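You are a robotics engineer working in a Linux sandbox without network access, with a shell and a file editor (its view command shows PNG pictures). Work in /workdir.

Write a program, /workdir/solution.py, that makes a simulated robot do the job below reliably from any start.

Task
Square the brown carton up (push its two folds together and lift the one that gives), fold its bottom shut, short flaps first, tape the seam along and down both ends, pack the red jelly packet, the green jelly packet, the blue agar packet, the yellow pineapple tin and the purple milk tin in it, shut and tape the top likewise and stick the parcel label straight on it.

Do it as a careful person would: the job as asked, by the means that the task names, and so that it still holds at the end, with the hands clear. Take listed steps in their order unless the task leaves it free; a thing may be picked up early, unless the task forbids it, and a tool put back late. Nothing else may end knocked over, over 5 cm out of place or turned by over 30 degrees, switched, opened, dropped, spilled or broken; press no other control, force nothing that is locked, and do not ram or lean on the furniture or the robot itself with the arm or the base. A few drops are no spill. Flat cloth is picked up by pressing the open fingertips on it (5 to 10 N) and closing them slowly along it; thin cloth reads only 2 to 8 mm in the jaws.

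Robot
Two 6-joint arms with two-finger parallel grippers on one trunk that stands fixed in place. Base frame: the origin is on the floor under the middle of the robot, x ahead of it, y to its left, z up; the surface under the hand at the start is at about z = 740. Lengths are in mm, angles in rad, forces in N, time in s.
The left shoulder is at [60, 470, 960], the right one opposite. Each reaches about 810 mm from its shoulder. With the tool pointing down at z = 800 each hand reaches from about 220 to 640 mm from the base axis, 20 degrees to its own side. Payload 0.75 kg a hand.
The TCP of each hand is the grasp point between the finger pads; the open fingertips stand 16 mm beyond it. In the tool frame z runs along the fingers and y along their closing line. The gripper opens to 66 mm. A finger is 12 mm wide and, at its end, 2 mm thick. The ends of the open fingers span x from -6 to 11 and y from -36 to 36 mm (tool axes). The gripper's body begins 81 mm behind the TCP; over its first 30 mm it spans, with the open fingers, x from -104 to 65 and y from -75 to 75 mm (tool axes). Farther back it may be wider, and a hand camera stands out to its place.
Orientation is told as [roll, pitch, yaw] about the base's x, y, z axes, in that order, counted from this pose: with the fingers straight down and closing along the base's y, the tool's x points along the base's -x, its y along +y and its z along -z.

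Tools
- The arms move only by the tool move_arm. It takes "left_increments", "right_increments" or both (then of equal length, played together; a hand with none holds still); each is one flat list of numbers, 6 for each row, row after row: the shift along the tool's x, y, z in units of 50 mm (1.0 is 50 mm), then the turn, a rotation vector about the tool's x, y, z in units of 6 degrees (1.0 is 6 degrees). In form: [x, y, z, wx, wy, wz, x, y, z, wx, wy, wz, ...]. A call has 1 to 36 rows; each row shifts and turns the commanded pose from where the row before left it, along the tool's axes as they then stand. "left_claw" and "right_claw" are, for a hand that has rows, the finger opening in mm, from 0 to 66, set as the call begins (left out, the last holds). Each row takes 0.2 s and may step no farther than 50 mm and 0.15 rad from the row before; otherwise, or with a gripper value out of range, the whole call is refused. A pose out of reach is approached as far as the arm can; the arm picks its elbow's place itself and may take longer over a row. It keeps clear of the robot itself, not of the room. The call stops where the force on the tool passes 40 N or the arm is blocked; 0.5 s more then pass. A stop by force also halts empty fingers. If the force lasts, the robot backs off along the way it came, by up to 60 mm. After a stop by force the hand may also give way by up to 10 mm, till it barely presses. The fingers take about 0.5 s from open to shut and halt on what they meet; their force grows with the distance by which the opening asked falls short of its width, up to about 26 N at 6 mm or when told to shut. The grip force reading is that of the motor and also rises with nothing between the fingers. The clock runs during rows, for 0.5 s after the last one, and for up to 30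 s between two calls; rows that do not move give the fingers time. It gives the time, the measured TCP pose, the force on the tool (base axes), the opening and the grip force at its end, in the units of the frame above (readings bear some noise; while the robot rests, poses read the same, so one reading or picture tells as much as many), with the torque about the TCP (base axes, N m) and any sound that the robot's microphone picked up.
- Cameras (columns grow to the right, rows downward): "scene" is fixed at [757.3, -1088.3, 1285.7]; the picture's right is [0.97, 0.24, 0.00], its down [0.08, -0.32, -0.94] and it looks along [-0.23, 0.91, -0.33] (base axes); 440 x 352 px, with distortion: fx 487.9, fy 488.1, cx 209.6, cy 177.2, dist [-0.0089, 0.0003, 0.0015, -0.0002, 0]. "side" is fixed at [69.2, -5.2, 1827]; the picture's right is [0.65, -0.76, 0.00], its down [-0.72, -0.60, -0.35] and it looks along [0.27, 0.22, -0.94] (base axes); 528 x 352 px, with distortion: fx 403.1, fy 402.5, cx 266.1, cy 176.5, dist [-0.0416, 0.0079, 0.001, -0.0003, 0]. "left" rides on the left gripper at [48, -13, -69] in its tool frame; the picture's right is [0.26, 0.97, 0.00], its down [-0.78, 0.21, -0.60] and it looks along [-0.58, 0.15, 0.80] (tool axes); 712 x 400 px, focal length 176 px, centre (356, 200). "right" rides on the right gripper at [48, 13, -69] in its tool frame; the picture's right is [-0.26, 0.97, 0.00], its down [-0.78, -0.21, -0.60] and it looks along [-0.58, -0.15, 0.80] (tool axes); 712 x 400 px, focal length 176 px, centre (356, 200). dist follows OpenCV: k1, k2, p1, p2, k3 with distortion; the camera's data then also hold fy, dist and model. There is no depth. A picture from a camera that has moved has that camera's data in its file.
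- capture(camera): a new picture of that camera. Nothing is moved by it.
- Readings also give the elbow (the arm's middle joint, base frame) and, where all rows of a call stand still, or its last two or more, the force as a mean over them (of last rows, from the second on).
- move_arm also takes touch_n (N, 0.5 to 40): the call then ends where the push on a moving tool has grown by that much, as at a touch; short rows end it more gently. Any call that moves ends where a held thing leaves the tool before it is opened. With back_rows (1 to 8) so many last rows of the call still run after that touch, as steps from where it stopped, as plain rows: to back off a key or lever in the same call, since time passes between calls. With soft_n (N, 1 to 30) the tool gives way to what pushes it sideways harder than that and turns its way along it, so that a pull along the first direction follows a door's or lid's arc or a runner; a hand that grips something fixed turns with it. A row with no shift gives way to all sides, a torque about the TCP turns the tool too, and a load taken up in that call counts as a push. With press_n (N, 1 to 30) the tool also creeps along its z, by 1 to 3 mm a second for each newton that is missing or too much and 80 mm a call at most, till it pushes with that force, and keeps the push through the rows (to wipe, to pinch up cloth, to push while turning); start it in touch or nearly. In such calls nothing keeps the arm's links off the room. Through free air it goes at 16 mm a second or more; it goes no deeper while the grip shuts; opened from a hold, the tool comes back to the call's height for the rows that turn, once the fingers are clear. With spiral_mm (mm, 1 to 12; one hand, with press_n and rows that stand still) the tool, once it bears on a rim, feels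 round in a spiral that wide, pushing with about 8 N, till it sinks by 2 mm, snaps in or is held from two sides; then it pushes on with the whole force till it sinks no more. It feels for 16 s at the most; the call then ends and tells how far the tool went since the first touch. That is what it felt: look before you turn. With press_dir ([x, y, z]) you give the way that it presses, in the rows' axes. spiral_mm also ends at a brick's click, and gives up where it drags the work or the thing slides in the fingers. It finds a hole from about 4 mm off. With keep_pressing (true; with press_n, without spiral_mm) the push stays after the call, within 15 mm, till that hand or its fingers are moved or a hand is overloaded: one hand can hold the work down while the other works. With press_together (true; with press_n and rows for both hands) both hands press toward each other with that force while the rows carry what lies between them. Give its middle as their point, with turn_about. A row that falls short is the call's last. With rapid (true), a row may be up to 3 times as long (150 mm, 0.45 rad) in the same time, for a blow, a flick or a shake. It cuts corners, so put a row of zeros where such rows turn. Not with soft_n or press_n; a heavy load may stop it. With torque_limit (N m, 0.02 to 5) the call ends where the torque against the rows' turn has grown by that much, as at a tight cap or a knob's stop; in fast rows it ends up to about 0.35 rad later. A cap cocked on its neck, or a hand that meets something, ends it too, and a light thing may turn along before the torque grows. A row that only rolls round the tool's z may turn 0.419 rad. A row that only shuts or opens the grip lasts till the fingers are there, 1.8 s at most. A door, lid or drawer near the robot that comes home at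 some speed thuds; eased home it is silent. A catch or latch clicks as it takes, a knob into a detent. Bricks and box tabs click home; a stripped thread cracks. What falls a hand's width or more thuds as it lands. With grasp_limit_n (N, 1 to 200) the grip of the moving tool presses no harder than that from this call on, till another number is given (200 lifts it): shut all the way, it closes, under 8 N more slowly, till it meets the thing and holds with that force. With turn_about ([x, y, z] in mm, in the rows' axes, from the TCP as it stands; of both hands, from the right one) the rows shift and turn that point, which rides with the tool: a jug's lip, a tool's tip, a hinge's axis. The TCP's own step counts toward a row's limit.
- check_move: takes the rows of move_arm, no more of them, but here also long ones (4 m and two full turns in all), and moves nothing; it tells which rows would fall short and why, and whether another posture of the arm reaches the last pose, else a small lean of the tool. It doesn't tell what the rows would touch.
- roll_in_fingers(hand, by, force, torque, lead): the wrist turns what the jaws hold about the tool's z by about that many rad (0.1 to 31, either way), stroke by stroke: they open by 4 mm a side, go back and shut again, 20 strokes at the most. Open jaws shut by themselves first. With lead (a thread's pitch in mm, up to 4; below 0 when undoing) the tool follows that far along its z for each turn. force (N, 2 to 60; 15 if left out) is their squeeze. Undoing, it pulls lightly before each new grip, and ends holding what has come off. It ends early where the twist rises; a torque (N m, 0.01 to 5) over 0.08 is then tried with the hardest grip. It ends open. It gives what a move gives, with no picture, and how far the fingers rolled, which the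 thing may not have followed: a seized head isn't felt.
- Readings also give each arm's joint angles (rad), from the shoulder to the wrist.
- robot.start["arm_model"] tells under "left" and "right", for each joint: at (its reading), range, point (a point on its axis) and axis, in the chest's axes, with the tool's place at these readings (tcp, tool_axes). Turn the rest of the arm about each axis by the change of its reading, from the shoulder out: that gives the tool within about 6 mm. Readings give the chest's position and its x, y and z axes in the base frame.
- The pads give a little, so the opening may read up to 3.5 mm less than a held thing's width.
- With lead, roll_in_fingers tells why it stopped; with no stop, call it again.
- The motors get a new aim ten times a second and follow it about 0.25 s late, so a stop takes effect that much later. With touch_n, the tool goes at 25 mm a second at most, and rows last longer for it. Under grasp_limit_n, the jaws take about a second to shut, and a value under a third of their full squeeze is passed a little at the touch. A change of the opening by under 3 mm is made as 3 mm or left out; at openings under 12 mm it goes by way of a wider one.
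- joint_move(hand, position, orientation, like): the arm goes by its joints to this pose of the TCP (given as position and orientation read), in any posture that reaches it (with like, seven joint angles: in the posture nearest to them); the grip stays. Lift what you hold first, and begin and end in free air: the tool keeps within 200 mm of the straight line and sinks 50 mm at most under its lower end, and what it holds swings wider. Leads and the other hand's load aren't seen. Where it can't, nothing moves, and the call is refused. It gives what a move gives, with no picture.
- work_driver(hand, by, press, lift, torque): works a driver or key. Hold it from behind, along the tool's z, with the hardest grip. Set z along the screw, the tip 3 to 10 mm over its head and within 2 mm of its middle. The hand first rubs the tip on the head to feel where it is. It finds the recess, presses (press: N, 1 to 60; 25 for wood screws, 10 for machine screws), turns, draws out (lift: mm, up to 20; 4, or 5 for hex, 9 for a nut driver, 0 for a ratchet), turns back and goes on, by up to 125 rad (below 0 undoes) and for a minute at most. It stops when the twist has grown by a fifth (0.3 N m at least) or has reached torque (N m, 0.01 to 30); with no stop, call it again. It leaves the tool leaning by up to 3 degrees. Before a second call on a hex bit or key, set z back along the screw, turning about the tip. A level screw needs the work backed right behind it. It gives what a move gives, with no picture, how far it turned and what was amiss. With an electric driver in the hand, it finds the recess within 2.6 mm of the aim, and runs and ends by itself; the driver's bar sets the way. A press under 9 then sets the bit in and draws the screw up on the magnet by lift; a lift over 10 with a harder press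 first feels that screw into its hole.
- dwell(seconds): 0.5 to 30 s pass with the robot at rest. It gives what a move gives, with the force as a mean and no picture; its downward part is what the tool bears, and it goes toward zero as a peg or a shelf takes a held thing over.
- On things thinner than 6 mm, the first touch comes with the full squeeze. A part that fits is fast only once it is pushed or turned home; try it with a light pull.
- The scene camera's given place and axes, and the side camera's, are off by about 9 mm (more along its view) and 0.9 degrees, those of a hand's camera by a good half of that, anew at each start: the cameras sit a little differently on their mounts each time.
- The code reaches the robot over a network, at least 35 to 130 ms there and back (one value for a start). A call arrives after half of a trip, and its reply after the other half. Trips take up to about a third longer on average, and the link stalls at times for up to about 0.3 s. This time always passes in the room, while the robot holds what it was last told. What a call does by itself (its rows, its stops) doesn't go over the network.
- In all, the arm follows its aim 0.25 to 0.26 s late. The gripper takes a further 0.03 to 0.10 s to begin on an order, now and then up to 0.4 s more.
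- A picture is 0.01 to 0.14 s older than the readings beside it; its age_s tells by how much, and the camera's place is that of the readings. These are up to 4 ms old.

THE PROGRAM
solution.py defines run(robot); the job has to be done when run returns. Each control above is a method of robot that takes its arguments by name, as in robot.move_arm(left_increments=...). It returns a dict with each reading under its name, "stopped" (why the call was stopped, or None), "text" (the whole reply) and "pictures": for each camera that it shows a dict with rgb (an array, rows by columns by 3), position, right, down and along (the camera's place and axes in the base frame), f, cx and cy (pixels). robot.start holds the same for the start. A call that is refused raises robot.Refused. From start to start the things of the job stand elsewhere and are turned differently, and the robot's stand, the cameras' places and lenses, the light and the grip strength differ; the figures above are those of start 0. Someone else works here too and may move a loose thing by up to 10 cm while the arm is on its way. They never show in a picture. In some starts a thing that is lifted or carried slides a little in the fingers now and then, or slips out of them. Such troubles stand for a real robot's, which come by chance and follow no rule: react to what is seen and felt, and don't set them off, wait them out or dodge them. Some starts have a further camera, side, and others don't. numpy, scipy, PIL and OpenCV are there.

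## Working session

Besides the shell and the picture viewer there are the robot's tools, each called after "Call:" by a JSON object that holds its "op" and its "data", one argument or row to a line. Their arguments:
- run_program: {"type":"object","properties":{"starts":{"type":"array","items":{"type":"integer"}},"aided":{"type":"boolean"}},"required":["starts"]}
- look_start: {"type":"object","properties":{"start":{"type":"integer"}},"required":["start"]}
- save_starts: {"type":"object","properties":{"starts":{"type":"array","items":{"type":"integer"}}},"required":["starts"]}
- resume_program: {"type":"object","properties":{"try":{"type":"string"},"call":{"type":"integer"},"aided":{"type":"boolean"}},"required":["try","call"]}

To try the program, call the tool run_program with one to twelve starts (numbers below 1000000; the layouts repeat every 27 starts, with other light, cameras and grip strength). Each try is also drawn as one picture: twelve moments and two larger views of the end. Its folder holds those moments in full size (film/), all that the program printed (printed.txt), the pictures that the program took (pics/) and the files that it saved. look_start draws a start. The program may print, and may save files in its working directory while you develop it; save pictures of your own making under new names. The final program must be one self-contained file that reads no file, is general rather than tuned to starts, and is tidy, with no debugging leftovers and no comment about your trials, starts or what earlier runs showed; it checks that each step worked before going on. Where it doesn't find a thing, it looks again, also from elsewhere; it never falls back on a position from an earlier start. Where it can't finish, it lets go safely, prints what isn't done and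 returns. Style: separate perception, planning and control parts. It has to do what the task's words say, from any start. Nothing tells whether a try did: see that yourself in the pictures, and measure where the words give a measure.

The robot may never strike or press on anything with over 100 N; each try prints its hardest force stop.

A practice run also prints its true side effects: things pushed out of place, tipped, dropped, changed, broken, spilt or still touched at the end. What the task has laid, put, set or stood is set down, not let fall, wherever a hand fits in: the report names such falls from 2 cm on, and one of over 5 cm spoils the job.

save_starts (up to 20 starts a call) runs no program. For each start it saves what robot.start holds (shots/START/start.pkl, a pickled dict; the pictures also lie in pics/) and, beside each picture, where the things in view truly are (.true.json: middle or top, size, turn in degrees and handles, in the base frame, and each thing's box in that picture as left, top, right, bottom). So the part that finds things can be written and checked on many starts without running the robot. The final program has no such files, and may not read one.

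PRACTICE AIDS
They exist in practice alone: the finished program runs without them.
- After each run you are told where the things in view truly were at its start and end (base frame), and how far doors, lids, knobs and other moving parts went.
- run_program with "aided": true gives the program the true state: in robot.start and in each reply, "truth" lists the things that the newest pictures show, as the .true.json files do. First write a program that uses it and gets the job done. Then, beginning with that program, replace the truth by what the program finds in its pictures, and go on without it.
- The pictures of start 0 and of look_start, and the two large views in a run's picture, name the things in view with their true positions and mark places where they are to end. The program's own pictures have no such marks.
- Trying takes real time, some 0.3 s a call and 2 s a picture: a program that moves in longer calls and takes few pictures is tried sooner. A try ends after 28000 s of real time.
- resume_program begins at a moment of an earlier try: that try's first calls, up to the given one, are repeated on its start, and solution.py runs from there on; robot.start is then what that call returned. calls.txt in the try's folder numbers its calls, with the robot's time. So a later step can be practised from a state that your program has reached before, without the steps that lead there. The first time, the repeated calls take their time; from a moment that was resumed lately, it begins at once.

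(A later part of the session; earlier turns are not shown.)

```bash
cd /workdir && cat prog/4_job.py
```

```text
# ======================================================================================
# The job
# ======================================================================================

OPEN = 66
LIGHT, FIRM = 12, 200
TRIES = 3
FLAT = 8
UPRIGHT, SPLAYED, AJAR, SHUT = (0,) * 4, (-48,) * 4, (55, 85, 55, 85), (90,) * 4


class Job:
    """The steps, each of which looks before it acts and checks what it did."""

    def __init__(self, robot):
        self.calibration = Calibration()
        self.arms = Arms(robot, self.calibration)
        self.carton = self.box = self.label = self.gun = self.gun_home = None
        self.shear, self.flipped = 2.0, False
        self.goods = {}

    # ---- Looking -----------------------------------------------------------------------

    def look(self, ways, height=0):
        self.arms.travel(ways, height, claw=OPEN)
        return [self.arms.view(hand) for hand in ways]

    def search(self, name, find, glances, height=0):
        """Look from one place after another till find(views) gives something."""
        for number in range(len(GLANCES)):
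            try:
                found = find(self.look(glances(number), height if number == 0 else 0))
            except Unreachable:
                continue
            if found:
                return found
        raise Trouble(f'the {name} is not to be seen')

    def close_in(self, name, find, glances, spot, height=0):
        """Follow a thing up till it is seen where it was expected."""
        for _ in range(TRIES + 1):
            found = self.search(name, lambda views: find(views, spot), lambda n: glances(spot, n), height)
            if found.distance(spot) < 20:
                return found
            spot, height = found, 0
        raise Trouble(f'the {name} does not stay in one place')

    def survey(self):
        arms = self.arms
        for hand in HANDS:
            arms.jump(hand, SURVEY[0] * (MIRROR if hand == 'left' else 1))
        views = []
        for q in SURVEY:
            arms.move({hand: at_joints(hand, q) for hand in HANDS}, step=40, spin=8, hold=1, claw=OPEN)
            views += [arms.view(hand) for hand in HANDS]
        found = calibrate(views, self.calibration)
        if found.match < 0.75:
            raise Trouble('the flat carton is not seen clearly')
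        self.carton = found.spot

        def place(sought, avoid=None):
            spots = sought.guess(views, avoid=avoid)
            if not spots:
                raise Trouble(f'the {sought.name} is not to be seen')
            return spots[0]
        self.gun = place(sought_gun(False))
        self.label = place(SOUGHT_LABEL)
        self.goods = {good: place(sought_good(good), self.gun if good.kind == 'red' else None) for good in GOODS}
        arms.rest(*HANDS)

    def repeat(self, failure, attempt, tries=TRIES):
        """Call attempt(number) till it succeeds."""
        for number in range(tries):
            try:
                if attempt(number):
                    return
            except Stopped:
                self.back_off()
        raise Trouble(failure)

    def back_off(self):
        for hand in HANDS:
            self.arms.carry(hand)
        self.arms.stay(HANDS, 4, claw=OPEN)
        self.arms.move({hand: highest(hand, self.arms.goal(hand), 260) for hand in HANDS}, step=15)
        for hand in HANDS:
            self.arms.jump(hand, self.arms.arm[hand].goal.q)

    # ---- The tape gun on the table -----------------------------------------------------

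    def see_gun(self):
        def find(views, spot):
            found = find_gun(views, spot, self.flipped)
            if found:
                self.flipped = found[1]
                return found[0]

        def glances(spot, number):
            return {'right': glance(spot.at(95 if self.flipped else -75, 0, GUN_AXIS), aim(spot.yaw, 0), (0, 0, 90), number)}
        self.gun = self.close_in('tape gun', find, glances, self.gun, 200)

    def holds_gun(self):
        return 15 < self.arms.gap('right') < 27

    def grasp_gun(self, grip):
        """Take the handle lightly, so that the gun can swing in the fingers."""
        way = gun_held(self.gun, self.flipped, grip)
        self.arms.move({'right': raised(way, 45)}, claw=52)
        self.arms.move({'right': way}, step=10)
        self.arms.stay(['right'], 9, claw=0, grip=LIGHT)
        self.arms.carry('right', Load(GUN_WEIGHT / 3))
        return self.holds_gun()

    def release_gun(self):
        self.arms.carry('right')
        self.arms.stay(['right'], 4, claw=55)
        self.arms.shift('right', Z * 60)

    def turn_gun_over(self, flipped, target):
        """Turn the gun end over end and lay it at target."""
        def attempt(number):
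            if self.flipped != flipped and self.grasp_gun(END_GRIP):
                raising, laying = gun_raising(self.gun, self.flipped), gun_laying(target, flipped)
                arms.move({'right': raising}, step=15)
                arms.stay(['right'], 3, claw=0, grip=FIRM)
                arms.carry('right', Load(GUN_WEIGHT))
                arms.move({'right': [raised(raising[-1], 55), raised(laying[0], 55), laying[0]]}, step=20)
                arms.carry('right', Load(GUN_WEIGHT / 3))
                arms.move({'right': laying[1:]}, step=15, claw=0, grip=LIGHT)
                self.gun, self.flipped = target, flipped
            self.release_gun()
            self.see_gun()
            return self.flipped == flipped
        arms = self.arms
        self.repeat('the tape gun cannot be turned over', attempt)

    def park_gun(self):
        self.see_gun()
        self.gun_home, self.gun_place = self.gun, gun_park(self.goods.values())
        self.turn_gun_over(True, self.gun_place)
        self.arms.rest('right')

    # ---- Setting the carton up ---------------------------------------------------------

    def see_lying(self):
        def find(views):
            return find_lying(views, self.carton, self.shear)
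        middle = self.carton.shifted(u=WIDTH / 2 * cos(self.shear))
        top = 40 + 0.8 * WIDTH * sin(self.shear)
        found = self.search('carton', find, lambda n: box_glance(middle, top, n), 260)
        self.carton, self.shear = found.spot, found.values[3]

    def bring_carton(self):
        arms = self.arms
        place = squaring_place(self.goods.values())
        for _ in range(TRIES + 1):
            self.see_lying()
            if self.carton.distance(place) < 20 and abs(self.carton.yaw - place.yaw) < 8:
                return
            arms.travel(pressing_flat(self.carton, 40), 160, claw=40)
            arms.move(pressing_flat(self.carton, 10, -4 * Z), step=8, hold=1)
            arms.move(dragging(self.carton, place), step=10, spin=3)
            arms.move({hand: [replace(way, push=-2 * Z), raised(way, 40)]
                       for hand, way in pressing_flat(place, 10).items()}, step=12)
            self.carton = place
        raise Trouble('the carton cannot be brought within reach')

    def corner(self, hand):
        posture = self.arms.pose(hand)
        return posture.p + posture.R @ CORNER

    def span(self):
        return np.linalg.norm(self.corner('left') - self.corner('right'))

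    def take_folds(self, poke):
        """Fingertips jam when they slide on the table, so the left hand hovers as it closes up."""
        arms, upright = self.arms, (3, poke[1])
        beside = flat_folds(self.carton, upright, 0, apart=10, down=1)
        arms.travel({hand: raised(way, 30) for hand, way in beside.items()}, 160, claw=56)
        arms.move(beside, step=8, hold=1)
        hover = arms.pose('left').p[2] - beside['left'].p[2] + 2.5
        stop = self.carton.local(self.corner('right'))[0]
        spot = self.carton.shifted(u=stop - LENGTH / 2 - WIDTH)
        pushing = flat_folds(spot, upright, 5)['left']
        arms.move({'left': [raised(beside['left'], hover + 1), replace(pushing, p=pushing.p + Z * hover)]}, step=5, hold=2)
        fold = spot.shifted(u=spot.local(self.corner('left'))[0] + LENGTH / 2)
        landing = flat_folds(fold, poke, 0, apart=2, down=1)['left']
        arms.move({'left': [raised(landing, hover + 2), landing]}, step=5, spin=4, hold=1)
        self.carton = spot.toward(fold, 0.5)
        arms.move(flat_folds(self.carton, poke, 8, down=1), hold=2)

    def break_open(self, poke):
        """Push the flat carton's folds together and lift the right one till it gives."""
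        self.take_folds(poke)
        arms, spot = self.arms, self.carton
        near = self.carton = replace(spot, x=385)
        arms.move(both([flat_folds(spot.toward(near, k), poke, 8, k) for k in (0.1, 0.4, 0.7, 1)]), step=10, hold=1)
        flat = self.span()
        for squeeze in range(11, 30, 2):
            arms.move(flat_folds(near, poke, squeeze, 1), hold=1)
            if self.span() < flat - 8:
                self.shear = 45
                return True
        arms.move(both([flat_folds(near, poke, 7, k) for k in (1, 0.6, 0.3, 0)]), step=10)
        arms.move(flat_folds(near, poke, 0, apart=14), step=8)
        return False

    def take_open_folds(self):
        beside = open_folds(self.carton, self.shear, 0, 0, 12)
        self.arms.travel({hand: raised(way, 30) for hand, way in beside.items()}, 200, claw=56)
        self.arms.move(beside, step=8)
        return True

    def square(self):
        def attempt(number):
            if self.shear < FLAT:
                self.bring_carton()
            for hand in HANDS:
                arms.carry(hand, Load(contact=CORNER))
            if self.break_open(POKES[number % len(POKES)]) if self.shear < FLAT else self.take_open_folds():
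                arms.move(pushing_open(self.carton, self.shear), step=7)
                arms.move(overbending(self.carton, place, self.shear), step=8, hold=3)
                arms.move(letting_out(place), step=8)
                self.carton, self.shear = place, 80
            for hand in HANDS:
                arms.carry(hand)
            self.see_lying()
            return self.shear > 55
        arms, place = self.arms, tube_place(self.goods.values(), self.label)
        self.repeat('the carton does not square up', attempt, 5)

    def stand_up(self):
        arms = self.arms
        tube = self.carton.shifted(u=WIDTH / 2 * cos(self.shear))
        grips = pinch(tube, HALF_WIDTH, 0, 65)
        arms.travel({hand: raised(drawn_back(way, 15), 140) for hand, way in pinch(tube.shifted(v=-50), HALF_WIDTH, 0, 30).items()}, 260, claw=40)
        arms.move({hand: [drawn_back(pinch(tube, HALF_WIDTH, 0, 55)[hand], 45), drawn_back(way, 25)]
                   for hand, way in grips.items()})
        arms.move(grips, step=10)
        arms.stay(HANDS, 7, claw=0, grip=LIGHT)
        first = Spot(393, 0, -90)
        arms.move(tumbling(tube, first), step=15)
        arms.move(pinch(first, STANDING - 2, tilt=-25), step=5)
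        arms.stay(HANDS, 4, claw=20)
        self.box = Box(first, STANDING)
        self.carry_box()

    # ---- The opened box ----------------------------------------------------------------

    def see_box(self, flaps, kind='card', hands=HANDS):
        """Update the box's place; gives its upper flaps' angles."""
        box = self.box
        top = box.top + FLAP * max(0, cos(min(np.abs(flaps))))

        def glances(number):
            return {hand: way for hand, way in box_glance(box.spot, top, number).items() if hand in hands}
        found = self.search('box', lambda views: find_box(views, box.spot, box.middle, flaps, kind), glances, top + 45)
        self.box = replace(box, spot=found.spot)
        return found.values[4:]

    def carry_box(self):
        """The fingers stand open astride the upright short flaps: take the box to the work place."""
        arms, start, middle = self.arms, self.box.spot, self.box.middle
        arms.move(pinch(start, middle))
        arms.stay(HANDS, 7, claw=0, grip=LIGHT)
        arms.move(carrying(start, WORK, middle), step=10)
        arms.move(pinch(WORK, middle - 2), step=5)
        arms.stay(HANDS, 4, claw=30)
        arms.move(pinch(WORK, middle + 45))
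        self.box = Box(WORK, middle)

    def centre_box(self):
        def attempt(number):
            if not centred():
                self.arms.travel(pinch(self.box.spot, self.box.middle + 50), self.box.top + 120, claw=44)
                self.carry_box()
                self.see_box(UPRIGHT)
            return centred()

        def centred():
            return self.box.spot.distance(WORK) < 18 and abs(self.box.spot.yaw - WORK.yaw) < 6
        self.see_box(UPRIGHT)
        self.repeat('the box cannot be brought to the work place', attempt)

    def fold_bottom(self):
        def short_flaps(number):
            arms.travel({hand: ways[0] for hand, ways in self.box.straddling(OVER_SHORT_FLAP).items()}, 255, claw=OPEN)
            arms.move(self.box.straddling(SHORT_FLAP_IN), step=12)
            arms.stay(HANDS, 11, claw=0, grip=LIGHT)
            creased = all(arms.gap(hand) > 3.5 for hand in HANDS)
            arms.stay(HANDS, 4, claw=50)
            arms.move(self.box.straddling(OFF_SHORT_FLAP), step=15)
            self.see_box((0, 100, 0, 100))
            return creased

        def long_flaps(number):
            outside = {hand: outside_long(self.box, hand, 100, 56) for hand in HANDS}
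            arms.travel({hand: ways[0] for hand, ways in outside.items()}, 270, claw=4)
            arms.move(outside, step=15)
            arms.move({hand: folding_long(self.box, hand, 0) for hand in HANDS}, step=7)
            return self.let_long_flaps_go()
        arms = self.arms
        self.centre_box()
        self.repeat('the short bottom flaps do not stay down', short_flaps)
        self.repeat('the long bottom flaps do not fold', long_flaps)

    def let_long_flaps_go(self):
        self.arms.wait(5)
        self.arms.move({hand: off_long(self.box, hand) for hand in HANDS}, step=10)
        return min(self.see_box(AJAR)[::2]) > 38

    # ---- Taping ------------------------------------------------------------------------

    def take_gun(self):
        def attempt(number):
            self.see_gun()
            if not self.flipped:
                self.turn_gun_over(True, self.gun_place)
            if self.grasp_gun(TAPE_GRIP):
                taking = gun_taking(self.gun)
                arms.move({'right': taking[1:-1]}, step=15)
                arms.stay(['right'], 3, claw=0, grip=FIRM)
                arms.move({'right': taking[-1]}, step=15)
                arms.carry('right', Load(GUN_WEIGHT, GUN_MIDDLE))
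                arms.move({'right': [raised(taking[-1], 40), gun_upright(self.gun), SHOWING_GUN]}, step=20, hold=1)
            if self.holds_gun():
                return True
            self.release_gun()
        arms = self.arms
        self.repeat('the tape gun cannot be picked up', attempt)
        self.see_hold()

    def see_hold(self):
        self.look(gun_glance(0), 290)
        self.arms.view('right')
        self.hold = Hold(53, 51, 41)
        self.arms.carry('right', Load(GUN_WEIGHT, GUN_MIDDLE, self.hold.roller))

    def put_gun_down(self):
        arms, taking = self.arms, gun_taking(self.gun_place)
        arms.move({'right': [gun_upright(self.gun_place), raised(taking[-1], 40), taking[-1]]}, step=20)
        arms.carry('right', Load(GUN_WEIGHT / 3))
        arms.move({'right': taking[-2::-1]}, step=15, claw=0, grip=LIGHT)
        self.release_gun()
        self.gun = self.gun_place

    def draw_tape(self):
        arms, box = self.arms, self.box

        def roll(states, **options):
            arms.move({'right': rolling(box, self.hold, states)}, **options)
        arms.travel({'left': landing(box)[0]}, box.top + 100, claw=OPEN)
        arms.move({'left': landing(box)[1:]}, step=6, spin=3.5)
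        roll(to_first_end(box))
        roll(AT_FIRST_END, step=5, hold=3)
        roll(UP_FIRST_END, step=6)
        roll(ONTO_SEAM, step=4, hold=2)
        roll(SEAM_START, step=7)
        arms.move({'left': making_way(box)}, step=10)
        roll(ALONG_SEAM, step=7)
        arms.move({'left': steadying(box)[:2]}, step=15)
        arms.move({'left': steadying(box)[2:]}, step=4)
        roll(DOWN_SECOND_END, step=5)
        roll(CUTTING, step=5, spin=3)
        roll(OFF_SECOND_END, step=15)
        arms.move({'left': steadying(box)[1::-1]}, step=12)

    def tape(self):
        self.take_gun()
        self.see_box(AJAR, hands=['left'])
        self.draw_tape()
        self.put_gun_down()
        self.see_box(SHUT, 'taped card')

    # ---- Turning the box over and filling it -------------------------------------------

    def turn_box(self):
        arms, spot = self.arms, self.box.spot
        arms.travel(by_corners(spot, STANDING + 100, 0, 35, 70, spin=0), 240, claw=OPEN)
        arms.move(both([by_corners(spot, STANDING + 100, 0, 35, 70, spin=spin) for spin in (60, 120, 180)]), spin=8)
        arms.move(both([by_corners(spot, STANDING, 0, 35, apart) for apart in (45, 4)]), step=10)
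        arms.move(by_corners(spot, STANDING, 0, 35, squeeze=12), hold=2)
        arms.move(turning_over(spot, WORK))
        arms.move(by_corners(WORK, SITTING - 2, 180, -35, squeeze=12), step=5)
        arms.move(both([by_corners(WORK, SITTING - 2, 180, -35, 2), by_corners(WORK, SITTING + 13, 180, -35, 50)]), step=7)
        arms.move(by_corners(WORK, 200, 180, -45, 60))
        self.box = Box(turned_over(WORK), SITTING)
        self.centre_box()

    def splay(self):
        arms = self.arms
        for long in (False, True):
            ways = splaying(self.box, long)
            arms.travel({hand: w[0] for hand, w in ways.items()}, 200, claw=4)
            arms.move({hand: w[1:-1] for hand, w in ways.items()}, step=8, hold=5)
            arms.move({hand: w[-1] for hand, w in ways.items()}, step=15)
        self.see_box(SPLAYED)

    def see_good(self, good):
        def glances(spot, number):
            way = picking(good, spot, [])
            return {nearer_hand(spot): glance(way.p, way.R, (0, 0, 85), number)}
        self.goods[good] = self.close_in(good.name, lambda views, spot: find_good(views, good, spot), glances,
                                         self.goods[good], 215)

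    def pack(self, good):
        def attempt(number):
            self.see_good(good)
            spot = self.goods[good]
            hand = nearer_hand(spot)
            way = picking(good, spot, [other for name, other in self.goods.items() if name != good])
            arms.move({hand: raised(way, 45)})
            arms.move({hand: way}, step=12)
            arms.stay([hand], 8, claw=0, grip=10)
            if holds(hand):
                arms.carry(hand, Load(1))
                cell = packing(self.box, good)
                arms.move({hand: [raised(way, 30), highest(hand, way, 215), highest(hand, cell, 215), raised(cell, 50)]}, step=30, spin=7)
            if not holds(hand):
                self.back_off()
                return False
            arms.move({hand: cell}, step=10)
            arms.carry(hand)
            arms.stay([hand], 3, claw=good.width + 6)
            arms.move({hand: [drawn_back(cell, 30), highest(hand, cell, 190)]}, step=20)
            arms.view(hand)
            return True

        def holds(hand):
            return -5 < arms.gap(hand) - good.width < 4
        arms = self.arms
        self.repeat(f'the {good.name} cannot be packed', attempt)
        del self.goods[good]

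    def fill(self):
        self.splay()
        for good in GOODS:
            hand = nearer_hand(self.goods[good])
            self.arms.rest(*(other for other in HANDS if other != hand))
            self.pack(good)

    def fold_top(self):
        arms = self.arms
        self.see_box(SPLAYED)
        box = self.box
        short, bridge = folding_short(box), bridging(box)
        arms.travel({hand: ways[0] for hand, ways in short.items()}, 210, claw=4)
        arms.move({hand: ways[1] for hand, ways in short.items()})
        arms.move({hand: ways[2:] for hand, ways in short.items()}, step=10, hold=10)
        arms.move({'left': on_short(box, 'left', 97, 40), 'right': [box.tips(66, 0, 6, 90, 50), box.tips(80, 0, 66, 90, 50)]}, step=15)
        arms.move({'right': bridge[:2]}, claw=OPEN)
        arms.move({'right': bridge[2:]}, step=8)
        arms.move({'left': [box.tips(-75, 0, 16, -90, 50), box.tips(-110, 0, 96, -90, 50), *outside_long(box, 'left', 165, 20)]}, step=20)
        far = folding_long(box, 'left', -60)
        arms.move({'left': far + [replace(far[-1], push=-14 * Z)]}, step=8)
        arms.move({'right': [raised(bridge[-1], 80), outside_long(box, 'right', 165, 20)[0]]}, step=20)
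        arms.move({'right': outside_long(box, 'right', 165, 20)[1]}, claw=4)
        arms.move({'right': folding_long(box, 'right', -60)}, step=8)
        if not self.let_long_flaps_go():
            raise Trouble('the top flaps do not fold')

    def return_gun(self):
        self.arms.rest('left')
        self.see_gun()
        self.turn_gun_over(False, self.gun_home)
        self.arms.rest('right')

    # ---- The label ---------------------------------------------------------------------

    def see_label(self):
        def glances(spot, number):
            return {'left': glance(spot.at(height=FEEDER), aim(spot.yaw, 30), (0, 0, 90), number)}
        self.label = self.close_in('label', SOUGHT_LABEL.find, glances, self.label, 220)

    def stick_label(self):
        arms, box = self.arms, self.box
        self.see_label()
        peel, lay = peeling(self.label), laying_label(box)
        arms.move({'left': [raised(peel[0], 60), peel[0]]}, claw=24)
        arms.move({'left': peel[1]}, step=8)
        arms.stay(['left'], 8, claw=0, grip=FIRM)
        arms.move({'left': peel[2:]}, step=7)
        arms.view('left')
        arms.move({'left': lay[0], 'right': box.tips(120, -100, 165, 60, 20)}, claw={'right': 44})
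        arms.move({'left': lay[1:5]}, step=5)
        arms.move({'right': raised(dabbing(box, 28)[0], 45)})
        arms.move({'right': dabbing(box, 28)}, step=5)
        arms.move({'left': lay[5]}, claw=12, hold=3)
        arms.move({'left': lay[6:]}, step=8)
        arms.move({'right': dabbing(box, -28)}, step=5)
        arms.shift('right', 100 * Z)
        arms.view('right')
```

```bash
cd /workdir && cat prog/0_base.py prog/3_control.py
```

```text
"""Square up, fold, tape, pack and label a carton with two arms.

Lengths are in mm, forces in N, joint angles in rad and all other angles in degrees.
The file has five parts: geometry, perception, planning, control and the job.
"""
from dataclasses import astuple, dataclass, field, replace
from typing import Callable

import cv2
import numpy as np
from scipy.ndimage import map_coordinates
from scipy.spatial.transform import Rotation

# ======================================================================================
# Geometry
# ======================================================================================

DEG = np.pi / 180
X, Y, Z = np.eye(3)
ZERO = np.zeros(3)
HANDS = ('left', 'right')
SIDES = (('left', 1), ('right', -1))
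TABLE = 740.0
DOWN = np.diag([-1.0, 1.0, -1.0])


class Trouble(Exception):
    """A step can't be carried out, or didn't work."""


class Unreachable(Trouble):
    """A planned move lies beyond an arm's reach."""


def vec(*values):
    return np.array(values, float)


def unit(v):
    return v / np.linalg.norm(v)


def turn(rotvec):
    return cv2.Rodrigues(np.asarray(rotvec, float))[0]


def about(axis, degrees):
    return turn(axis * degrees * DEG)


def rotvec(R):
    return Rotation.from_matrix(R).as_rotvec()


def sin(degrees):
    return np.sin(degrees * DEG)


def cos(degrees):
    return np.cos(degrees * DEG)


def heading(v):
    return np.arctan2(v[1], v[0]) / DEG


def wrap(degrees, middle=0.0, period=360.0):
    """The equivalent angle that lies nearest to middle."""
    return middle + (degrees - middle + period / 2) % period - period / 2


def aim(azimuth, tilt, roll=0.0):
    """Tool axes: fingers tilted from straight down toward an azimuth, then rolled."""
    return about(Z, azimuth) @ about(Y, -tilt) @ DOWN @ about(Z, roll)


@dataclass(frozen=True)
class Spot:
    """Where a thing stands on the table: u runs along it, v across it."""
    x: float
    y: float
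    yaw: float

    @property
    def U(self):
        return vec(cos(self.yaw), sin(self.yaw), 0)

    @property
    def V(self):
        return vec(-sin(self.yaw), cos(self.yaw), 0)

    def at(self, u=0.0, v=0.0, height=0.0):
        return vec(self.x, self.y, TABLE + height) + u * self.U + v * self.V

    def local(self, point):
        return about(Z, -self.yaw) @ (point - self.at())

    def shifted(self, u=0.0, v=0.0, yaw=0.0):
        return Spot(*self.at(u, v)[:2], self.yaw + yaw)

    def toward(self, other, share):
        return Spot(self.x + (other.x - self.x) * share, self.y + (other.y - self.y) * share,
                    self.yaw + (other.yaw - self.yaw) * share)

    def distance(self, other):
        return np.hypot(self.x - other.x, self.y - other.y)


SHOULDER = {'left': vec(60, 470, 960), 'right': vec(60, -470, 960)}
JOINT_LOW = vec(-3.054, -1.815, 0.42, -3.054, -1.832, -3.054)
JOINT_HIGH = vec(3.054, 1.2217, 3.106, 3.054, 2.199, 3.054)
MIRROR = vec(-1, 1, 1, -1, 1, -1)
UPPER_ARM, FOREARM, HAND_LENGTH, ELBOW_OFFSET = 305.9, 300.0, 199.8, 0.196
FLANGE = np.array([[0, 0, 1.0], [0, 1, 0], [-1, 0, 0]])
TIP = 16.0


@dataclass
class Posture:
    """An arm at given joint angles."""
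    p: np.ndarray
    R: np.ndarray
    axes: np.ndarray
    pivots: np.ndarray

    def jacobian(self, point):
        """How a point on the tool shifts, and the tool turns, with each joint."""
        return np.vstack([np.cross(self.axes, point - self.pivots).T, self.axes.T])


def forward(hand, q):
    base = turn(Z * q[0])
    lean = q[1] + ELBOW_OFFSET
    shoulder = SHOULDER[hand]
    elbow = shoulder + base @ vec(np.sin(lean), 0, np.cos(lean)) * UPPER_ARM
    forearm = base @ turn(Y * (q[1] + q[2] - np.pi / 2))
    wrist = elbow + FOREARM * forearm[:, 0]
    rolled = forearm @ turn(X * q[3])
    R = rolled @ turn(Y * q[4]) @ turn(X * q[5]) @ FLANGE
    axes = np.array([Z, base[:, 1], base[:, 1], forearm[:, 0], rolled[:, 1], R[:, 2]])
    pivots = np.array([shoulder, shoulder, elbow, wrist, wrist, wrist])
    return Posture(wrist + HAND_LENGTH * R[:, 2], R, axes, pivots)


def inverse(hand, p, R, wrist_up=False):
    """Joint angles for a tool pose, or None where it is out of reach."""
    d = p - HAND_LENGTH * R[:, 2] - SHOULDER[hand]
    c = (d @ d - UPPER_ARM ** 2 - FOREARM ** 2) / (2 * UPPER_ARM * FOREARM)
    if abs(c) > 1:
        return None
    bend = np.arccos(c)
    q0 = np.arctan2(d[1], d[0])
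    q1 = (np.arctan2(np.hypot(d[0], d[1]), d[2]) - ELBOW_OFFSET
          - np.arctan2(FOREARM * np.sin(bend), UPPER_ARM + FOREARM * c))
    q2 = bend + ELBOW_OFFSET
    M = (turn(Z * q0) @ turn(Y * (q1 + q2 - np.pi / 2))).T @ R @ FLANGE.T
    s = -1 if wrist_up else 1
    q = vec(q0, q1, q2, np.arctan2(s * M[1, 0], -s * M[2, 0]),
            s * np.arccos(np.clip(M[0, 0], -1, 1)), np.arctan2(s * M[0, 1], s * M[0, 2]))
    return q if np.all(q > JOINT_LOW + 0.02) and np.all(q < JOINT_HIGH - 0.02) else None


def read_joints(reply, hand):
    q = np.delete(np.array(reply[hand + '_joint angles'], float), 2)
    return q * MIRROR if hand == 'left' else q


def read_pose(reply, hand):
    R = Rotation.from_euler('xyz', reply[hand + '_orientation']).as_matrix() @ DOWN
    return np.array(reply[hand + '_position'], float), R


# ======================================================================================
# Control
# ======================================================================================

JOINT_STIFFNESS = vec(75, 270, 200, 75, 150, 11) * 1000
MAX_ROWS = 36


class Stopped(Trouble):
    """The robot ended a move early."""


@dataclass
class Load:
    """What a hand carries, and the point at which it pushes (tool axes)."""
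    weight: float = 0.0
    middle: np.ndarray = field(default_factory=ZERO.copy)
    contact: np.ndarray = field(default_factory=ZERO.copy)


class Arm:
    """Turns true joint angles and wanted pushes into commands for one soft arm."""

    def __init__(self, hand, calibration):
        self.hand = hand
        self.calibration = calibration
        self.load = Load()
        self.command = self.goal = self.drag = None

    def true_joints(self, reply):
        return read_joints(reply, self.hand) + self.calibration.joints(self.hand)

    def reset(self, reply):
        """After a stop the arm is told to stay where it is."""
        self.goal, self.drag = Row(self.true_joints(reply), ZERO), np.zeros(6)
        self.command = self.command_for(self.goal)

    def lead(self, posture, q):
        """How far the command has to lie ahead to make up for sag and friction."""
        upper, fore = np.sin(q[1] + ELBOW_OFFSET), np.sin(q[1] + q[2])
        along = posture.axes @ np.cross(Z, posture.R[:, 2])
        across = posture.axes @ np.cross(Z, posture.R[:, 0])
        sag = vec(0, -17.3 * upper - 8.9 * fore - 3.4 * along[1], -6.9 * fore - 4.9 * along[2],
                  -6.8 * along[3] + 3.4 * across[3], -4.2 * along[4] + 2 * across[4], 0)
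        friction = vec(2, 6.5 + 13 * abs(upper), 7 + 2 * along[2], 3.5, 3.5, 3.5)
        return (sag + friction * self.drag) / 1000

    def command_for(self, row):
        posture = forward(self.hand, row.q)
        lift = self.load.weight * Z
        torque = (np.cross(posture.R @ self.load.contact, row.push)
                  + np.cross(posture.R @ self.load.middle, lift))
        give = posture.jacobian(posture.p).T @ np.r_[row.push + lift, torque] / JOINT_STIFFNESS
        q = row.q - self.calibration.joints(self.hand) + self.lead(posture, row.q) + give
        aimed = forward(self.hand, q)
        return aimed.p, aimed.R

    def advance(self, row):
        """The shift and turn, in the robot's units, that lead on to this row."""
        self.drag = np.clip(self.drag + (row.q - self.goal.q) / 0.004, -1, 1)
        (p0, R0), (p1, R1) = self.command, self.command_for(row)
        shift, spin = R0.T @ (p1 - p0), rotvec(R0.T @ R1)
        shift *= min(1, 49.5 / max(np.linalg.norm(shift), 1e-9))
        spin *= min(1, 0.148 / max(np.linalg.norm(spin), 1e-9))
        self.command, self.goal = (p0 + R0 @ shift, R0 @ turn(spin)), row
        return [*(shift / 50), *(spin / (6 * DEG))]


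class Arms:
    """Both arms: plays planned ways and tells how they went."""

    def __init__(self, robot, calibration):
        self.robot = robot
        self.reply = robot.start
        self.arm = {hand: Arm(hand, calibration) for hand in HANDS}
        self.sounds = []
        self.reset()

    def reset(self):
        for arm in self.arm.values():
            arm.reset(self.reply)

    def take(self, reply):
        self.reply = reply
        if reply.get('heard'):
            self.sounds.append(str(reply['heard']))

    def pose(self, hand):
        return forward(hand, self.arm[hand].true_joints(self.reply))

    def goal(self, hand):
        row = self.arm[hand].goal
        posture = forward(hand, row.q)
        return Way(posture.p, posture.R, row.push, wrist_up=row.q[4] < 0)

    def gap(self, hand):
        return self.reply[hand + '_finger_gap']

    def carry(self, hand, load=None):
        self.arm[hand].load = load or Load()

    def jump(self, hand, q):
        """A move by the joints, after which the commanded pose is known."""
        arm = self.arm[hand]
        arm.goal, arm.drag = Row(q, ZERO), np.zeros(6)
        p, R = arm.command = arm.command_for(arm.goal)
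        like = np.insert(q * MIRROR if hand == 'left' else q, 2, 0.0)
        angles = Rotation.from_matrix(R @ DOWN).as_euler('xyz')
        self.take(self.robot.joint_move(hand=hand, position=p.tolist(),
                                        orientation=angles.tolist(), like=like.tolist()))

    def move(self, ways, step=25.0, spin=6.0, hold=0, claw=None, grip=None):
        """Play ways ({hand: way or list}) together; claw is one opening or {hand: opening}."""
        rows = plan_rows({hand: self.arm[hand].goal for hand in ways}, ways, step, spin)
        options = {} if grip is None else {'grasp_limit_n': grip}
        if claw is not None:
            openings = claw if isinstance(claw, dict) else dict.fromkeys(ways, claw)
            options.update({hand + '_claw': float(gap) for hand, gap in openings.items()})
        rows += rows[-1:] * hold
        for first in range(0, len(rows), MAX_ROWS):
            for hand in ways:
                options[hand + '_increments'] = [float(x) for row in rows[first:first + MAX_ROWS]
                                                 for x in self.arm[hand].advance(row[hand])]
            self.take(self.robot.move_arm(**options))
            if self.reply['stopped'] or any('out of reach' in key for key in self.reply):
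                self.reset()
                raise Stopped(self.reply['stopped'] or 'a pose was out of reach')

    def travel(self, ways, height, claw=None):
        """Go to poses by way of a height over the table."""
        self.move({hand: over_the_top(hand, self.goal(hand), way, height) for hand, way in ways.items()},
                  step=40, spin=8, hold=1, claw=claw)

    def rest(self, *hands):
        self.travel({hand: at_joints(hand, REST) for hand in hands}, 290)

    def stay(self, hands, rows, claw=None, grip=None):
        self.move({hand: self.goal(hand) for hand in hands}, hold=rows - 1, claw=claw, grip=grip)

    def shift(self, hand, by, **options):
        goal = self.goal(hand)
        self.move({hand: replace(goal, p=goal.p + by, push=ZERO)}, **options)

    def wait(self, seconds):
        self.take(self.robot.dwell(seconds=seconds))

    def view(self, hand):
        picture = self.robot.capture(camera=hand)['pictures'][hand]
        return View(hand, read_joints(self.reply, hand), self.gap(hand), picture, self.arm[hand].calibration)
```

```bash
cd /workdir && cat prog/2_plan.py
```

```text
# ======================================================================================
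# Planning
# ======================================================================================

# ---- From tool poses to rows of joint angles -------------------------------------------

@dataclass(frozen=True)
class Way:
    """A tool pose to go to, with the push to be exerted there (base axes)."""
    p: np.ndarray
    R: np.ndarray
    push: np.ndarray = field(default_factory=ZERO.copy)
    wrist_up: bool = False
    by_joints: bool = False


@dataclass(frozen=True)
class Row:
    q: np.ndarray
    push: np.ndarray

    def toward(self, other, share):
        return Row(self.q + (other.q - self.q) * share, self.push + (other.push - self.push) * share)


def solve(hand, p, R, wrist_up):
    q = inverse(hand, p, R, wrist_up)
    if q is None:
        raise Unreachable(f'the {hand} hand cannot reach {np.round(p).tolist()}')
    return q


def leg(hand, start, way):
    """The row for each share of the leg from start to way: straight, or by the joints."""
    end = Row(solve(hand, way.p, way.R, way.wrist_up), way.push)
    if way.by_joints or way.wrist_up != (start.q[4] < 0):
        return lambda share: start.toward(end, share)
    first = forward(hand, start.q)
    spin = rotvec(first.R.T @ way.R)

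    def row(share):
        p, R = first.p + (way.p - first.p) * share, first.R @ turn(spin * share)
        return replace(start.toward(end, share), q=solve(hand, p, R, way.wrist_up))
    return row


def pieces(hand, a, b, step, spin):
    """Into how many rows the stretch between two rows has to be cut."""
    pa, pb = forward(hand, a.q), forward(hand, b.q)
    return max(np.linalg.norm(pb.p - pa.p) / step, np.abs(b.q - a.q).max() / 0.2,
               np.linalg.norm(rotvec(pa.R.T @ pb.R)) / (spin * DEG), 1e-3)


def plan_rows(starts, ways, step, spin):
    """Cut the hands' ways into rows; the n-th ways of both hands are reached together."""
    ways = {hand: w if isinstance(w, list) else [w] for hand, w in ways.items()}
    rows = [starts]
    for n in range(max(map(len, ways.values()))):
        legs = {hand: leg(hand, rows[-1][hand], w[min(n, len(w) - 1)]) for hand, w in ways.items()}
        count = int(np.ceil(max(pieces(hand, rows[-1][hand], legs[hand](1), step, spin)
                                for hand in ways)))
        for k in range(1, count + 1):
            last, new = rows[-1], {hand: legs[hand](k / count) for hand in ways}
            if any(np.abs(new[hand].q - last[hand].q).max() > 2.5 for hand in ways):
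                raise Unreachable('a wrist would have to turn past its stop')
            cuts = int(np.ceil(max(pieces(hand, last[hand], new[hand], step, spin)
                                   for hand in ways) / 1.15))
            rows += [{hand: last[hand].toward(new[hand], c / cuts) for hand in ways}
                     for c in range(1, cuts + 1)]
    return rows[1:]


# ---- Ways that many steps share --------------------------------------------------------

def reaching(point, R, contact=(0, 0, TIP), push=ZERO, **options):
    """The way that brings a point of the tool (the fingertips, unless told) to a point."""
    return Way(point - R @ vec(*contact), R, push, **options)


def raised(way, by):
    return replace(way, p=way.p + Z * by, push=ZERO)


def drawn_back(way, by):
    return replace(way, p=way.p - way.R[:, 2] * by, push=ZERO)


def both(steps):
    """A list of {hand: way} as {hand: list of ways}."""
    return {hand: [step[hand] for step in steps] for hand in steps[0]}


def within_reach(hand, way):
    q = inverse(hand, way.p, way.R, way.wrist_up)
    return q is not None and q[2] > 0.75


def highest(hand, way, height):
    """The way raised to a height over the table, or as near to that as the arm reaches."""
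    for rise in np.arange(TABLE + height - way.p[2], 0, -10):
        if within_reach(hand, raised(way, rise)):
            return raised(way, rise)
    return raised(way, 0)


def over_the_top(hand, start, end, height):
    """Up, across by the joints and down again."""
    return [highest(hand, start, height), replace(highest(hand, end, height), by_joints=True), end]


def at_joints(hand, q):
    """A way by the joints; q is given for the right arm and mirrored for the left."""
    posture = forward(hand, q * MIRROR if hand == 'left' else q)
    return Way(posture.p, posture.R, by_joints=True)


SURVEY = [vec(*q) for q in (
    (0.30, 0.05, 1.75, 0.00, 1.10, 0.10), (0.55, 0.11, 1.87, 0.18, 0.55, -0.43),
    (0.72, -0.09, 2.05, 0.79, 0.33, 0.36), (0.93, 0.12, 1.62, -0.14, 1.31, 1.07),
    (0.01, 0.64, 1.18, 1.06, 1.71, 1.90), (-0.14, 0.52, 1.46, 0.87, 1.63, -0.25),
    (-0.18, 0.58, 1.51, 0.98, 1.69, -1.77), (0.11, 0.52, 1.38, 0.47, 1.76, -2.81),
    (-0.01, -0.09, 2.47, 1.90, 0.55, -2.54), (0.76, 0.35, 1.36, -0.10, 1.14, -2.52),
    (0.35, 0.20, 1.55, 0.00, 1.20, -0.20))]

REST = vec(0.25, -0.15, 1.75, 0.0, 1.25, 0.0)
GLANCES = ((0, 0, 0), (70, 0, 50), (-70, 0, 50), (0, 80, 50), (0, -80, 50), (0, 0, 110))


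def glance(point, R, ahead, number):
    """Looking at a point that lies ahead (tool axes); later glances come from other places."""
    return reaching(point, R, vec(*ahead) + GLANCES[number % len(GLANCES)])


# ---- The tape gun on the table ---------------------------------------------------------

GUN_WEIGHT, GUN_MIDDLE = 4.0, vec(56, 10, 37)
PAD, PAD_HEIGHT = vec(0, 0, 9), 24.0
END_GRIP, TAPE_GRIP = 90.0, 60.0
GUN_TILT, TAPE_LIFT = 53.0, 45.0


def gun_park(goods):
    """A place for the gun beyond whatever stands on the right."""
    return Spot(485, min(-430, min(spot.y for spot in goods) - 135), 0)


def gun_held(spot, flipped, grip, rise=0.0, pitch=0.0, nearer=0.0, pad=PAD_HEIGHT):
    """The fingers on the handle, so far from the gun's middle, which is raised about its roller.

    pitch leans the fingers toward the roller; nearer draws the gun along toward the robot.
    """
    s, lever = -1 if flipped else 1, GUN_END + grip
    u = s * (GUN_END - lever * cos(rise) + pad * sin(rise)) - nearer
    return reaching(spot.at(u, 0, lever * sin(rise) + pad * cos(rise)), aim(spot.yaw, s * pitch), PAD)


def gun_raising(spot, flipped):
    """The gun swings in the fingers till it nearly stands on its roller."""
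    nearer = -30 if flipped else spot.x - 400
    return [gun_held(spot, flipped, END_GRIP, 65 * k, 15 * k, nearer * k) for k in (0.2, 0.4, 0.6, 0.8, 1)]


def gun_laying(spot, flipped):
    """The reverse of raising: the roller touches down first and is drawn to its place."""
    nearer = 25 if flipped else max(-25, spot.x - 415)
    return [gun_held(spot, flipped, END_GRIP, rise, 35 * rise / 65, nearer * share, 2 * GUN_AXIS - PAD_HEIGHT)
            for rise, share in ((65, 1), (55, 0.95), (42, 0.9), (28, 0.85), (14, 0.7), (5, 0), (-0.7, 0))]


def gun_taking(spot):
    """The flipped gun swings to its working angle, and from there on turns with the hand."""
    return [gun_held(spot, True, TAPE_GRIP, rise, min(0, 90 - GUN_TILT - rise), -rise / 4)
            for rise in (0, 12, 25, 37, 45, 65)]


def gun_upright(spot):
    return reaching(spot.at(-90, 0, 270), aim(spot.yaw, GUN_TILT), PAD)


# ---- Squaring the carton and standing it up --------------------------------------------

CORNER, FLANK, FINGER_WIDTH = vec(-6, 0, TIP), vec(-6, 0, TIP - 12), 12.0
POKES = ((17, 46), (24, 40), (12, 50))
WORK = Spot(405, 0, -48)


def free_stretch(goods):
    """The y of the nearest goods on the right and on the left of the carton."""
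    ys = [spot.y for spot in goods]
    return max([-500] + [y for y in ys if y < -100]), min([400] + [y for y in ys if y > 0])


def squaring_place(goods):
    """Where both arms reach the flat carton's folds and both hands clear the goods."""
    right, left = free_stretch(goods)
    return Spot(430, np.clip((right + 410 + left - 266) / 2, -70, 120), -90)


def tube_place(goods, label):
    return Spot(465, np.clip(min(free_stretch(goods)[1] - 280, label.y - 350), -95, 0), -90)


def pressing_flat(spot, height, push=ZERO):
    """The fingertips on top of the flat carton."""
    return {hand: reaching(spot.at(u, -35, height), aim(spot.yaw + 90 - s * 90, 24), push=push)
            for (hand, s), u in zip(SIDES, (-50, 190))}


def dragging(start, end):
    steps = []
    for share in (0.02, 0.25, 0.5, 0.75, 1):
        now, ahead = (pressing_flat(start.toward(end, k), 10) for k in (share, share + 0.01))
        steps.append({hand: replace(way, push=1.5 * unit(ahead[hand].p - way.p) - 4 * Z) for hand, way in now.items()})
    return both(steps)


def squeezing(a, b, tilts, squeeze, apart=0.0, down=(0, 0), contacts=(CORNER, CORNER)):
    """The left fingertips at a and the right ones at b, pushing toward each other."""
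    line = unit(b - a)
    return {hand: reaching(point - s * apart * unit(line * (1, 1, 0)), aim(heading(s * line), tilt), contact,
                           s * squeeze * line - weight * Z)
            for (hand, s), point, tilt, weight, contact in zip(SIDES, (a, b), tilts, down, contacts)}


def flat_folds(spot, poke, squeeze, lifted=0.0, apart=0.0, down=0.0):
    """The flat carton between the hands; it gives most easily when poked between its layers.

    poke holds the tilts that bring the fingers' corners to that height as they stand on the table.
    """
    left, right = (FINGER_WIDTH * sin(tilt) for tilt in poke)
    a = spot.at(-LENGTH / 2, 0, left + 5 * lifted)
    b = spot.at(LENGTH / 2 + WIDTH - 10 * lifted ** 2, 0, right + 85 * lifted)
    return squeezing(a, b, (poke[0] + 12 * lifted, poke[1] - 14 * lifted), squeeze, apart, (down, down))


def open_folds(spot, shear, tipped, squeeze, apart=0.0, down=0.0):
    """The opened carton between the hands, tipped up about its lower right crease."""
    crease, rise = spot.at(LENGTH / 2, 0, BOARD + min(3, tipped)), shear - tipped
    tilts = max(17 + min(18, tipped), rise - 40), 8 + 0.4 * tipped
    skin = BOARD * sin(rise) * spot.U
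    a = crease + LENGTH * (Z * sin(tipped) - spot.U * cos(tipped)) - skin
    b = crease + WIDTH * (Z * sin(rise) + spot.U * cos(rise)) + skin
    a[2] = max(a[2], TABLE + FINGER_WIDTH * sin(tilts[0]))
    b += spot.U * (TIP - FLANK[2]) * max(0, sin(tilts[1] + rise - 90))
    return squeezing(a, b, tilts, squeeze, apart, (down, 0), (CORNER, FLANK))


def pushing_open(spot, shear):
    """The right fold is pushed up along its arc, as far as the left hand leaves room."""
    return both([open_folds(spot, angle, 0, 3, down=1) for angle in np.linspace(shear, max(shear, 66), 4)])


def overbending(start, end, shear):
    """Card springs back, so it is bent as far past square as it goes."""
    states = ((max(78, shear + 8), 10, 5), (max(94, shear + 16), 28, 5), (115, 42, 5), (135, 50, 6), (135, 50, 13))
    return both([open_folds(start.toward(end, min(1, n / 3)), *state) for n, state in enumerate(states)])


def letting_out(spot):
    return both([open_folds(spot, *state) for state in ((125, 40, 4), (108, 25, 3), (95, 14, 2), (85, 6, 1), (80, 6, 0, 20))])


def pinch(spot, middle, tumble=90.0, tilt=24.0):
    """Both hands on the short flaps; at tumble 0 these point at the robot, at 90 up."""
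    lever = about(spot.U, -tumble) @ spot.V * -102
    R = aim(spot.yaw + 90, tilt)
    return {hand: Way(spot.at(-s * (LENGTH + BOARD) / 2, 0, middle) + lever, R) for hand, s in SIDES}


def tumbling(start, end):
    return both([pinch(start.toward(end, a / 90), STANDING * sin(a) + HALF_WIDTH * cos(a) + 14 - a / 15, a, 65 - a)
                 for a in range(0, 91, 10)])


def carrying(start, end, middle):
    return both([pinch(start.toward(end, share), middle + 10) for share in (0, 0.25, 0.5, 0.75, 1)])


def box_glance(spot, top, number=0):
    """Both cameras on the box, each from its own side."""
    return {hand: glance(spot.at(height=top - 40), aim(-s * 72, 32), (-20, 0, 200), number) for hand, s in SIDES}


# ---- Flaps -----------------------------------------------------------------------------

@dataclass(frozen=True)
class Box:
    """The opened carton: the left hand has the short flap at -u and the long flap at +v."""
    spot: Spot
    middle: float

    @property
    def top(self):
        return self.middle + LONG_HINGE + BOARD / 2

    def tips(self, u, v, over, azimuth, tilt, down=0.0):
        """The fingertips so far over the shut box's top."""
        return reaching(self.spot.at(u, v, self.top + over), aim(azimuth, tilt), push=-down * Z)

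    def on_flap(self, hand, long, angle, radius, R, force=0.0, face=1):
        """The fingertips on a flap's outer (1) or inner (-1) face."""
        s = dict(SIDES)[hand]
        out, side, hinge = (s * self.spot.V, WIDTH, LONG_HINGE) if long else (-s * self.spot.U, LENGTH, SHORT_HINGE)
        normal = face * (out * cos(angle) + Z * sin(angle))
        point = (self.spot.at(height=self.middle + hinge - 1) + out * (side + BOARD) / 2
                 + radius * (Z * cos(angle) - out * sin(angle)) + 6.5 * normal)
        return reaching(point, R, push=-force * normal)

    def straddling(self, states):
        """Both hands, closing along the box; a state is u, v, height over the top and tilt."""
        return both([{hand: self.tips(-s * u, v, over, self.spot.yaw + 90, tilt) for hand, s in SIDES}
                     for u, v, over, tilt in states])


OVER_SHORT_FLAP = ((156, 10, 87, 25),)
SHORT_FLAP_IN = ((156, 22, 42, 18), (135, 22, 37, 18), (108, 22, 27, 18), (100, 22, 7, 18), (101, 22, -30, 18),
                 (103, 22, -30, 18))
OFF_SHORT_FLAP = ((99, 22, 22, 18), (120, 10, 92, 25))


def folding_long(box, hand, start):
    """Closed fingers push a long flap from outside until it lies flat."""
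    R = aim(-dict(SIDES)[hand] * 90, 45)
    return [box.on_flap(hand, True, angle, 56, R, np.interp(angle, (-60, 0, 12, 88), (0, 1.5, 3, 6)))
            for angle in range(start, 91, 15)]


def outside_long(box, hand, v, over):
    """Over a long flap's edge and down on its outer side."""
    s = dict(SIDES)[hand]
    return [box.tips(-s * 20, s * v, 100, -s * 90, 45), box.tips(0, s * v, over, -s * 90, 45)]


def off_long(box, hand):
    s = dict(SIDES)[hand]
    return [box.tips(0, s * 30, 42, -s * 90, 45), box.tips(-s * 30, s * 60, 95, -s * 90, 45)]


def splaying(box, long):
    """From inside, the flaps are bent outward to make room for the hands."""
    def axes(hand):
        return aim(-60 if hand == 'left' else 70, 35) if long else aim(box.spot.yaw + 90, 22)
    steps = [{hand: box.on_flap(hand, long, angle, 55, axes(hand), 2 * (angle <= 0), -1) for hand in HANDS}
             for angle in (20, 0, -20, -40, -60, -80)]
    return both([{hand: raised(way, 45) for hand, way in steps[0].items()}] + steps
                + [{hand: raised(way, 85) for hand, way in steps[-2].items()}])


def on_short(box, hand, angle, radius):
    force = np.interp(angle, (-60, 0, 90), (0, 1.5, 2))
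    return box.on_flap(hand, False, angle, radius, aim(-dict(SIDES)[hand] * 90, 50), force)


def folding_short(box):
    """The splayed short flaps of the full box are pushed in with closed fingers."""
    outside = [{hand: box.tips(-s * 192, 0, over, -s * 90, 50) for hand, s in SIDES} for over in (115, 14)]
    return both(outside + [{hand: on_short(box, hand, angle, min(62, 63 - angle / 6)) for hand in HANDS}
                           for angle in (-65, -45, -30, -15, 0, 20, 40, 60, 80, 100, 114)])


def bridging(box):
    """The right hand's open fingers come down on both short flaps."""
    return [box.tips(u, -35, over, box.spot.yaw + 90, 22) for u, over in ((27, 66), (19, 31), (13, 11), (2, -2), (0, -13))]


# ---- Taping ----------------------------------------------------------------------------

# The roller's way: u, v, height over the top, the gun's lean, push along u, push down.
UP_FIRST_END = ((-121, 0, -6, 0, 11, 0), (-122, 0, -4, 5, 2, 0), (-122, 0, 21, 8, 1, 0), (-97, 0, 21, 8, 0, 0))
ONTO_SEAM = ((-97, 0, 12, 8, 0, 14),)
SEAM_START = ((-70, 0, 12, 8, 2.5, 13),)
ALONG_SEAM = ((0, 0, 12, 15, 2.5, 13), (96, 0, 12, 45, 2.5, 9))
DOWN_SECOND_END = ((100, 0, 13, 58, 3, 0), (138, 0, 13, 62, 3, 0), (138, 0, -11, 66, 1, 2), (121, 0, -13, 68, -8, 1),
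                   (121, 0, -58, 68, -8, 2))
CUTTING = ((121, 0, -56, 34, -5, 0),)
OFF_SECOND_END = ((160, 0, -56, 40, 0, 0), (190, -100, 41, 20, 0, 0))
AT_FIRST_END = ((-123, 0, -57, 0, 0, 0), (-121, 0, -57, -3, 11, 0))


def to_first_end(box):
    return ((-150, -140, 160 - box.top, 0, 0, 0), (-150, -60, max(-57, 75 - box.top), 0, 0, 0), (-140, 0, -57, 0, 0, 0))


def rolling(box, hold, states):
    spot = box.spot
    return [reaching(spot.at(u, v, box.top + over), about(spot.V, lean) @ aim(spot.yaw + 90, hold.tilt), hold.roller,
                     along * spot.U - down * Z) for u, v, over, lean, along, down in states]


def landing(box):
    """The left hand's open fingers press both long flaps down, then lean out of the gun's way."""
    yaw = box.spot.yaw
    return [box.tips(30, 0, over, yaw + swivel, tilt, down) for over, swivel, tilt, down in (
        (85, -18, 28, 0), (46, -18, 28, 2), (8, -18, 28, 8), (7, -42, 35, 6), (7, -60, 50, 6), (5, -65, 55, 17))]


def making_way(box):
    yaw = box.spot.yaw
    return [box.tips(30, 0, 9, yaw - 65, 55), box.tips(30, 15, 51, yaw - 65, 55), box.tips(-10, 110, 91, yaw - 52, 55)]


def steadying(box):
    return [box.tips(-35, 0, over, box.spot.yaw - 27, 45, down) for over, down in ((61, 0), (16, 0), (5, 4), (3, 20))]


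SHOWING_GUN = reaching(vec(400, -235, TABLE + 270), aim(75, GUN_TILT), PAD)


def gun_glance(number):
    return {'left': glance(SHOWING_GUN.p - 60 * Z, aim(-80, 55), (-30, 0, 250), number)}


# ---- Turning the box over --------------------------------------------------------------

def by_corners(spot, middle, roll, pitch, apart=1.0, squeeze=0.0, spin=180.0):
    """Open fingers astride two opposite corners; the box is rolled about the line between them."""
    diagonal = HALF_LENGTH * spot.U - HALF_WIDTH * spot.V
    rolled = about(unit(diagonal), roll)
    ways = {}
    for hand, s in SIDES:
        inward = s * unit(spot.U - spot.V)
        R = rolled @ aim(heading(inward), 90 - pitch, -s * spin)
        point = spot.at(height=middle) + rolled @ (-s * diagonal + (33 - apart) * inward - 22 * Z)
        ways[hand] = reaching(point, R, push=s * squeeze * unit(diagonal))
    return ways


def turning_over(start, end):
    aloft = Spot(415, 5, -52)
    return both([by_corners(start, STANDING + 25, 0, 33, squeeze=12)]
                + [by_corners(aloft, 195, roll, 30 - roll / 3, squeeze=12) for roll in range(0, 181, 15)]
                + [by_corners(end, middle, 180, -35, squeeze=12) for middle in (140, 65)])


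def turned_over(spot):
    return spot.shifted(yaw=-2 * np.arctan2(HALF_WIDTH, HALF_LENGTH) / DEG)


# ---- Packing ---------------------------------------------------------------------------

FLOOR = 2 * BOARD


@dataclass(frozen=True)
class Cell:
    """A good's place in the box, and how the hand tilts along it and leans off its wall."""
    u: float
    v: float
    tilt: float
    lean: float


CELLS = dict(zip(GOODS, (Cell(60, 29, 28, 15), Cell(60, -29, 28, -15), Cell(-64, -26, 8, -8),
                         Cell(-68, 28, 8, 15), Cell(-6, 15, 0, 15))))


def nearer_hand(spot):
    return 'left' if spot.y > 0 else 'right'


def picking(good, spot, others):
    """The fingers across a packet; across a tin they come where they have most room."""
    def way(azimuth):
        return Way(spot.at(height=good.height - 1), aim(azimuth, CELLS[good].tilt))

    def room(azimuth):
        fingers = [spot.at() + k * way(azimuth).R[:, 1] for k in (-48, 48)]
        return min([45] + [np.linalg.norm(finger - other.at()) - 30 for finger in fingers for other in others])
    if not good.lid:
        return way(spot.yaw)
    usual = -80 if nearer_hand(spot) == 'left' else -20
    return way(max((usual + k for k in (0, 20, -20, 40, -40, 60)), key=room))


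def packing(box, good):
    cell, spot = CELLS[good], box.spot
    upright = aim(spot.yaw, cell.tilt)
    middle = upright.T @ vec(0, 0, 1 - good.height / 2)
    height = FLOOR + good.height / 2 + good.width / 2 * sin(abs(cell.lean)) + 3
    return reaching(spot.at(cell.u, cell.v, height), about(spot.U, cell.lean) @ upright, middle)


# ---- The label -------------------------------------------------------------------------

LABEL_V, LABEL_BITE = -30.0, 12.0


def at_label(spot, u, height, tilt=70):
    """The left fingers, one above the other, pointing along the label."""
    return reaching(spot.at(u, 0, height), aim(spot.yaw, tilt, 90), wrist_up=True)


def peeling(label):
    end = LABEL_BITE - LABEL_LENGTH / 2
    return [at_label(label, end - back, FEEDER + up) for back, up in ((45, 22), (0, 2), (30, 12), (100, 42), (120, 102))]


def laying_label(box):
    """The drooping far end touches first; the hand then sinks and draws back."""
    line = box.spot.shifted(v=LABEL_V)
    return [at_label(line, u, box.top + over, tilt) for u, over, tilt in (
        (-26, 95, 70), (-26, 58, 70), (-32, 40, 68), (-40, 23, 65), (-44, 6, 62),
        (-44, 13, 62), (-80, 17, 62), (-130, 65, 62))]


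def dabbing(box, u):
    return [box.tips(u, LABEL_V + v, over, box.spot.yaw + 90, 20, down)
            for v in (-18, 18) for over, down in ((14, 0), (2, 7), (14, 0))]
```

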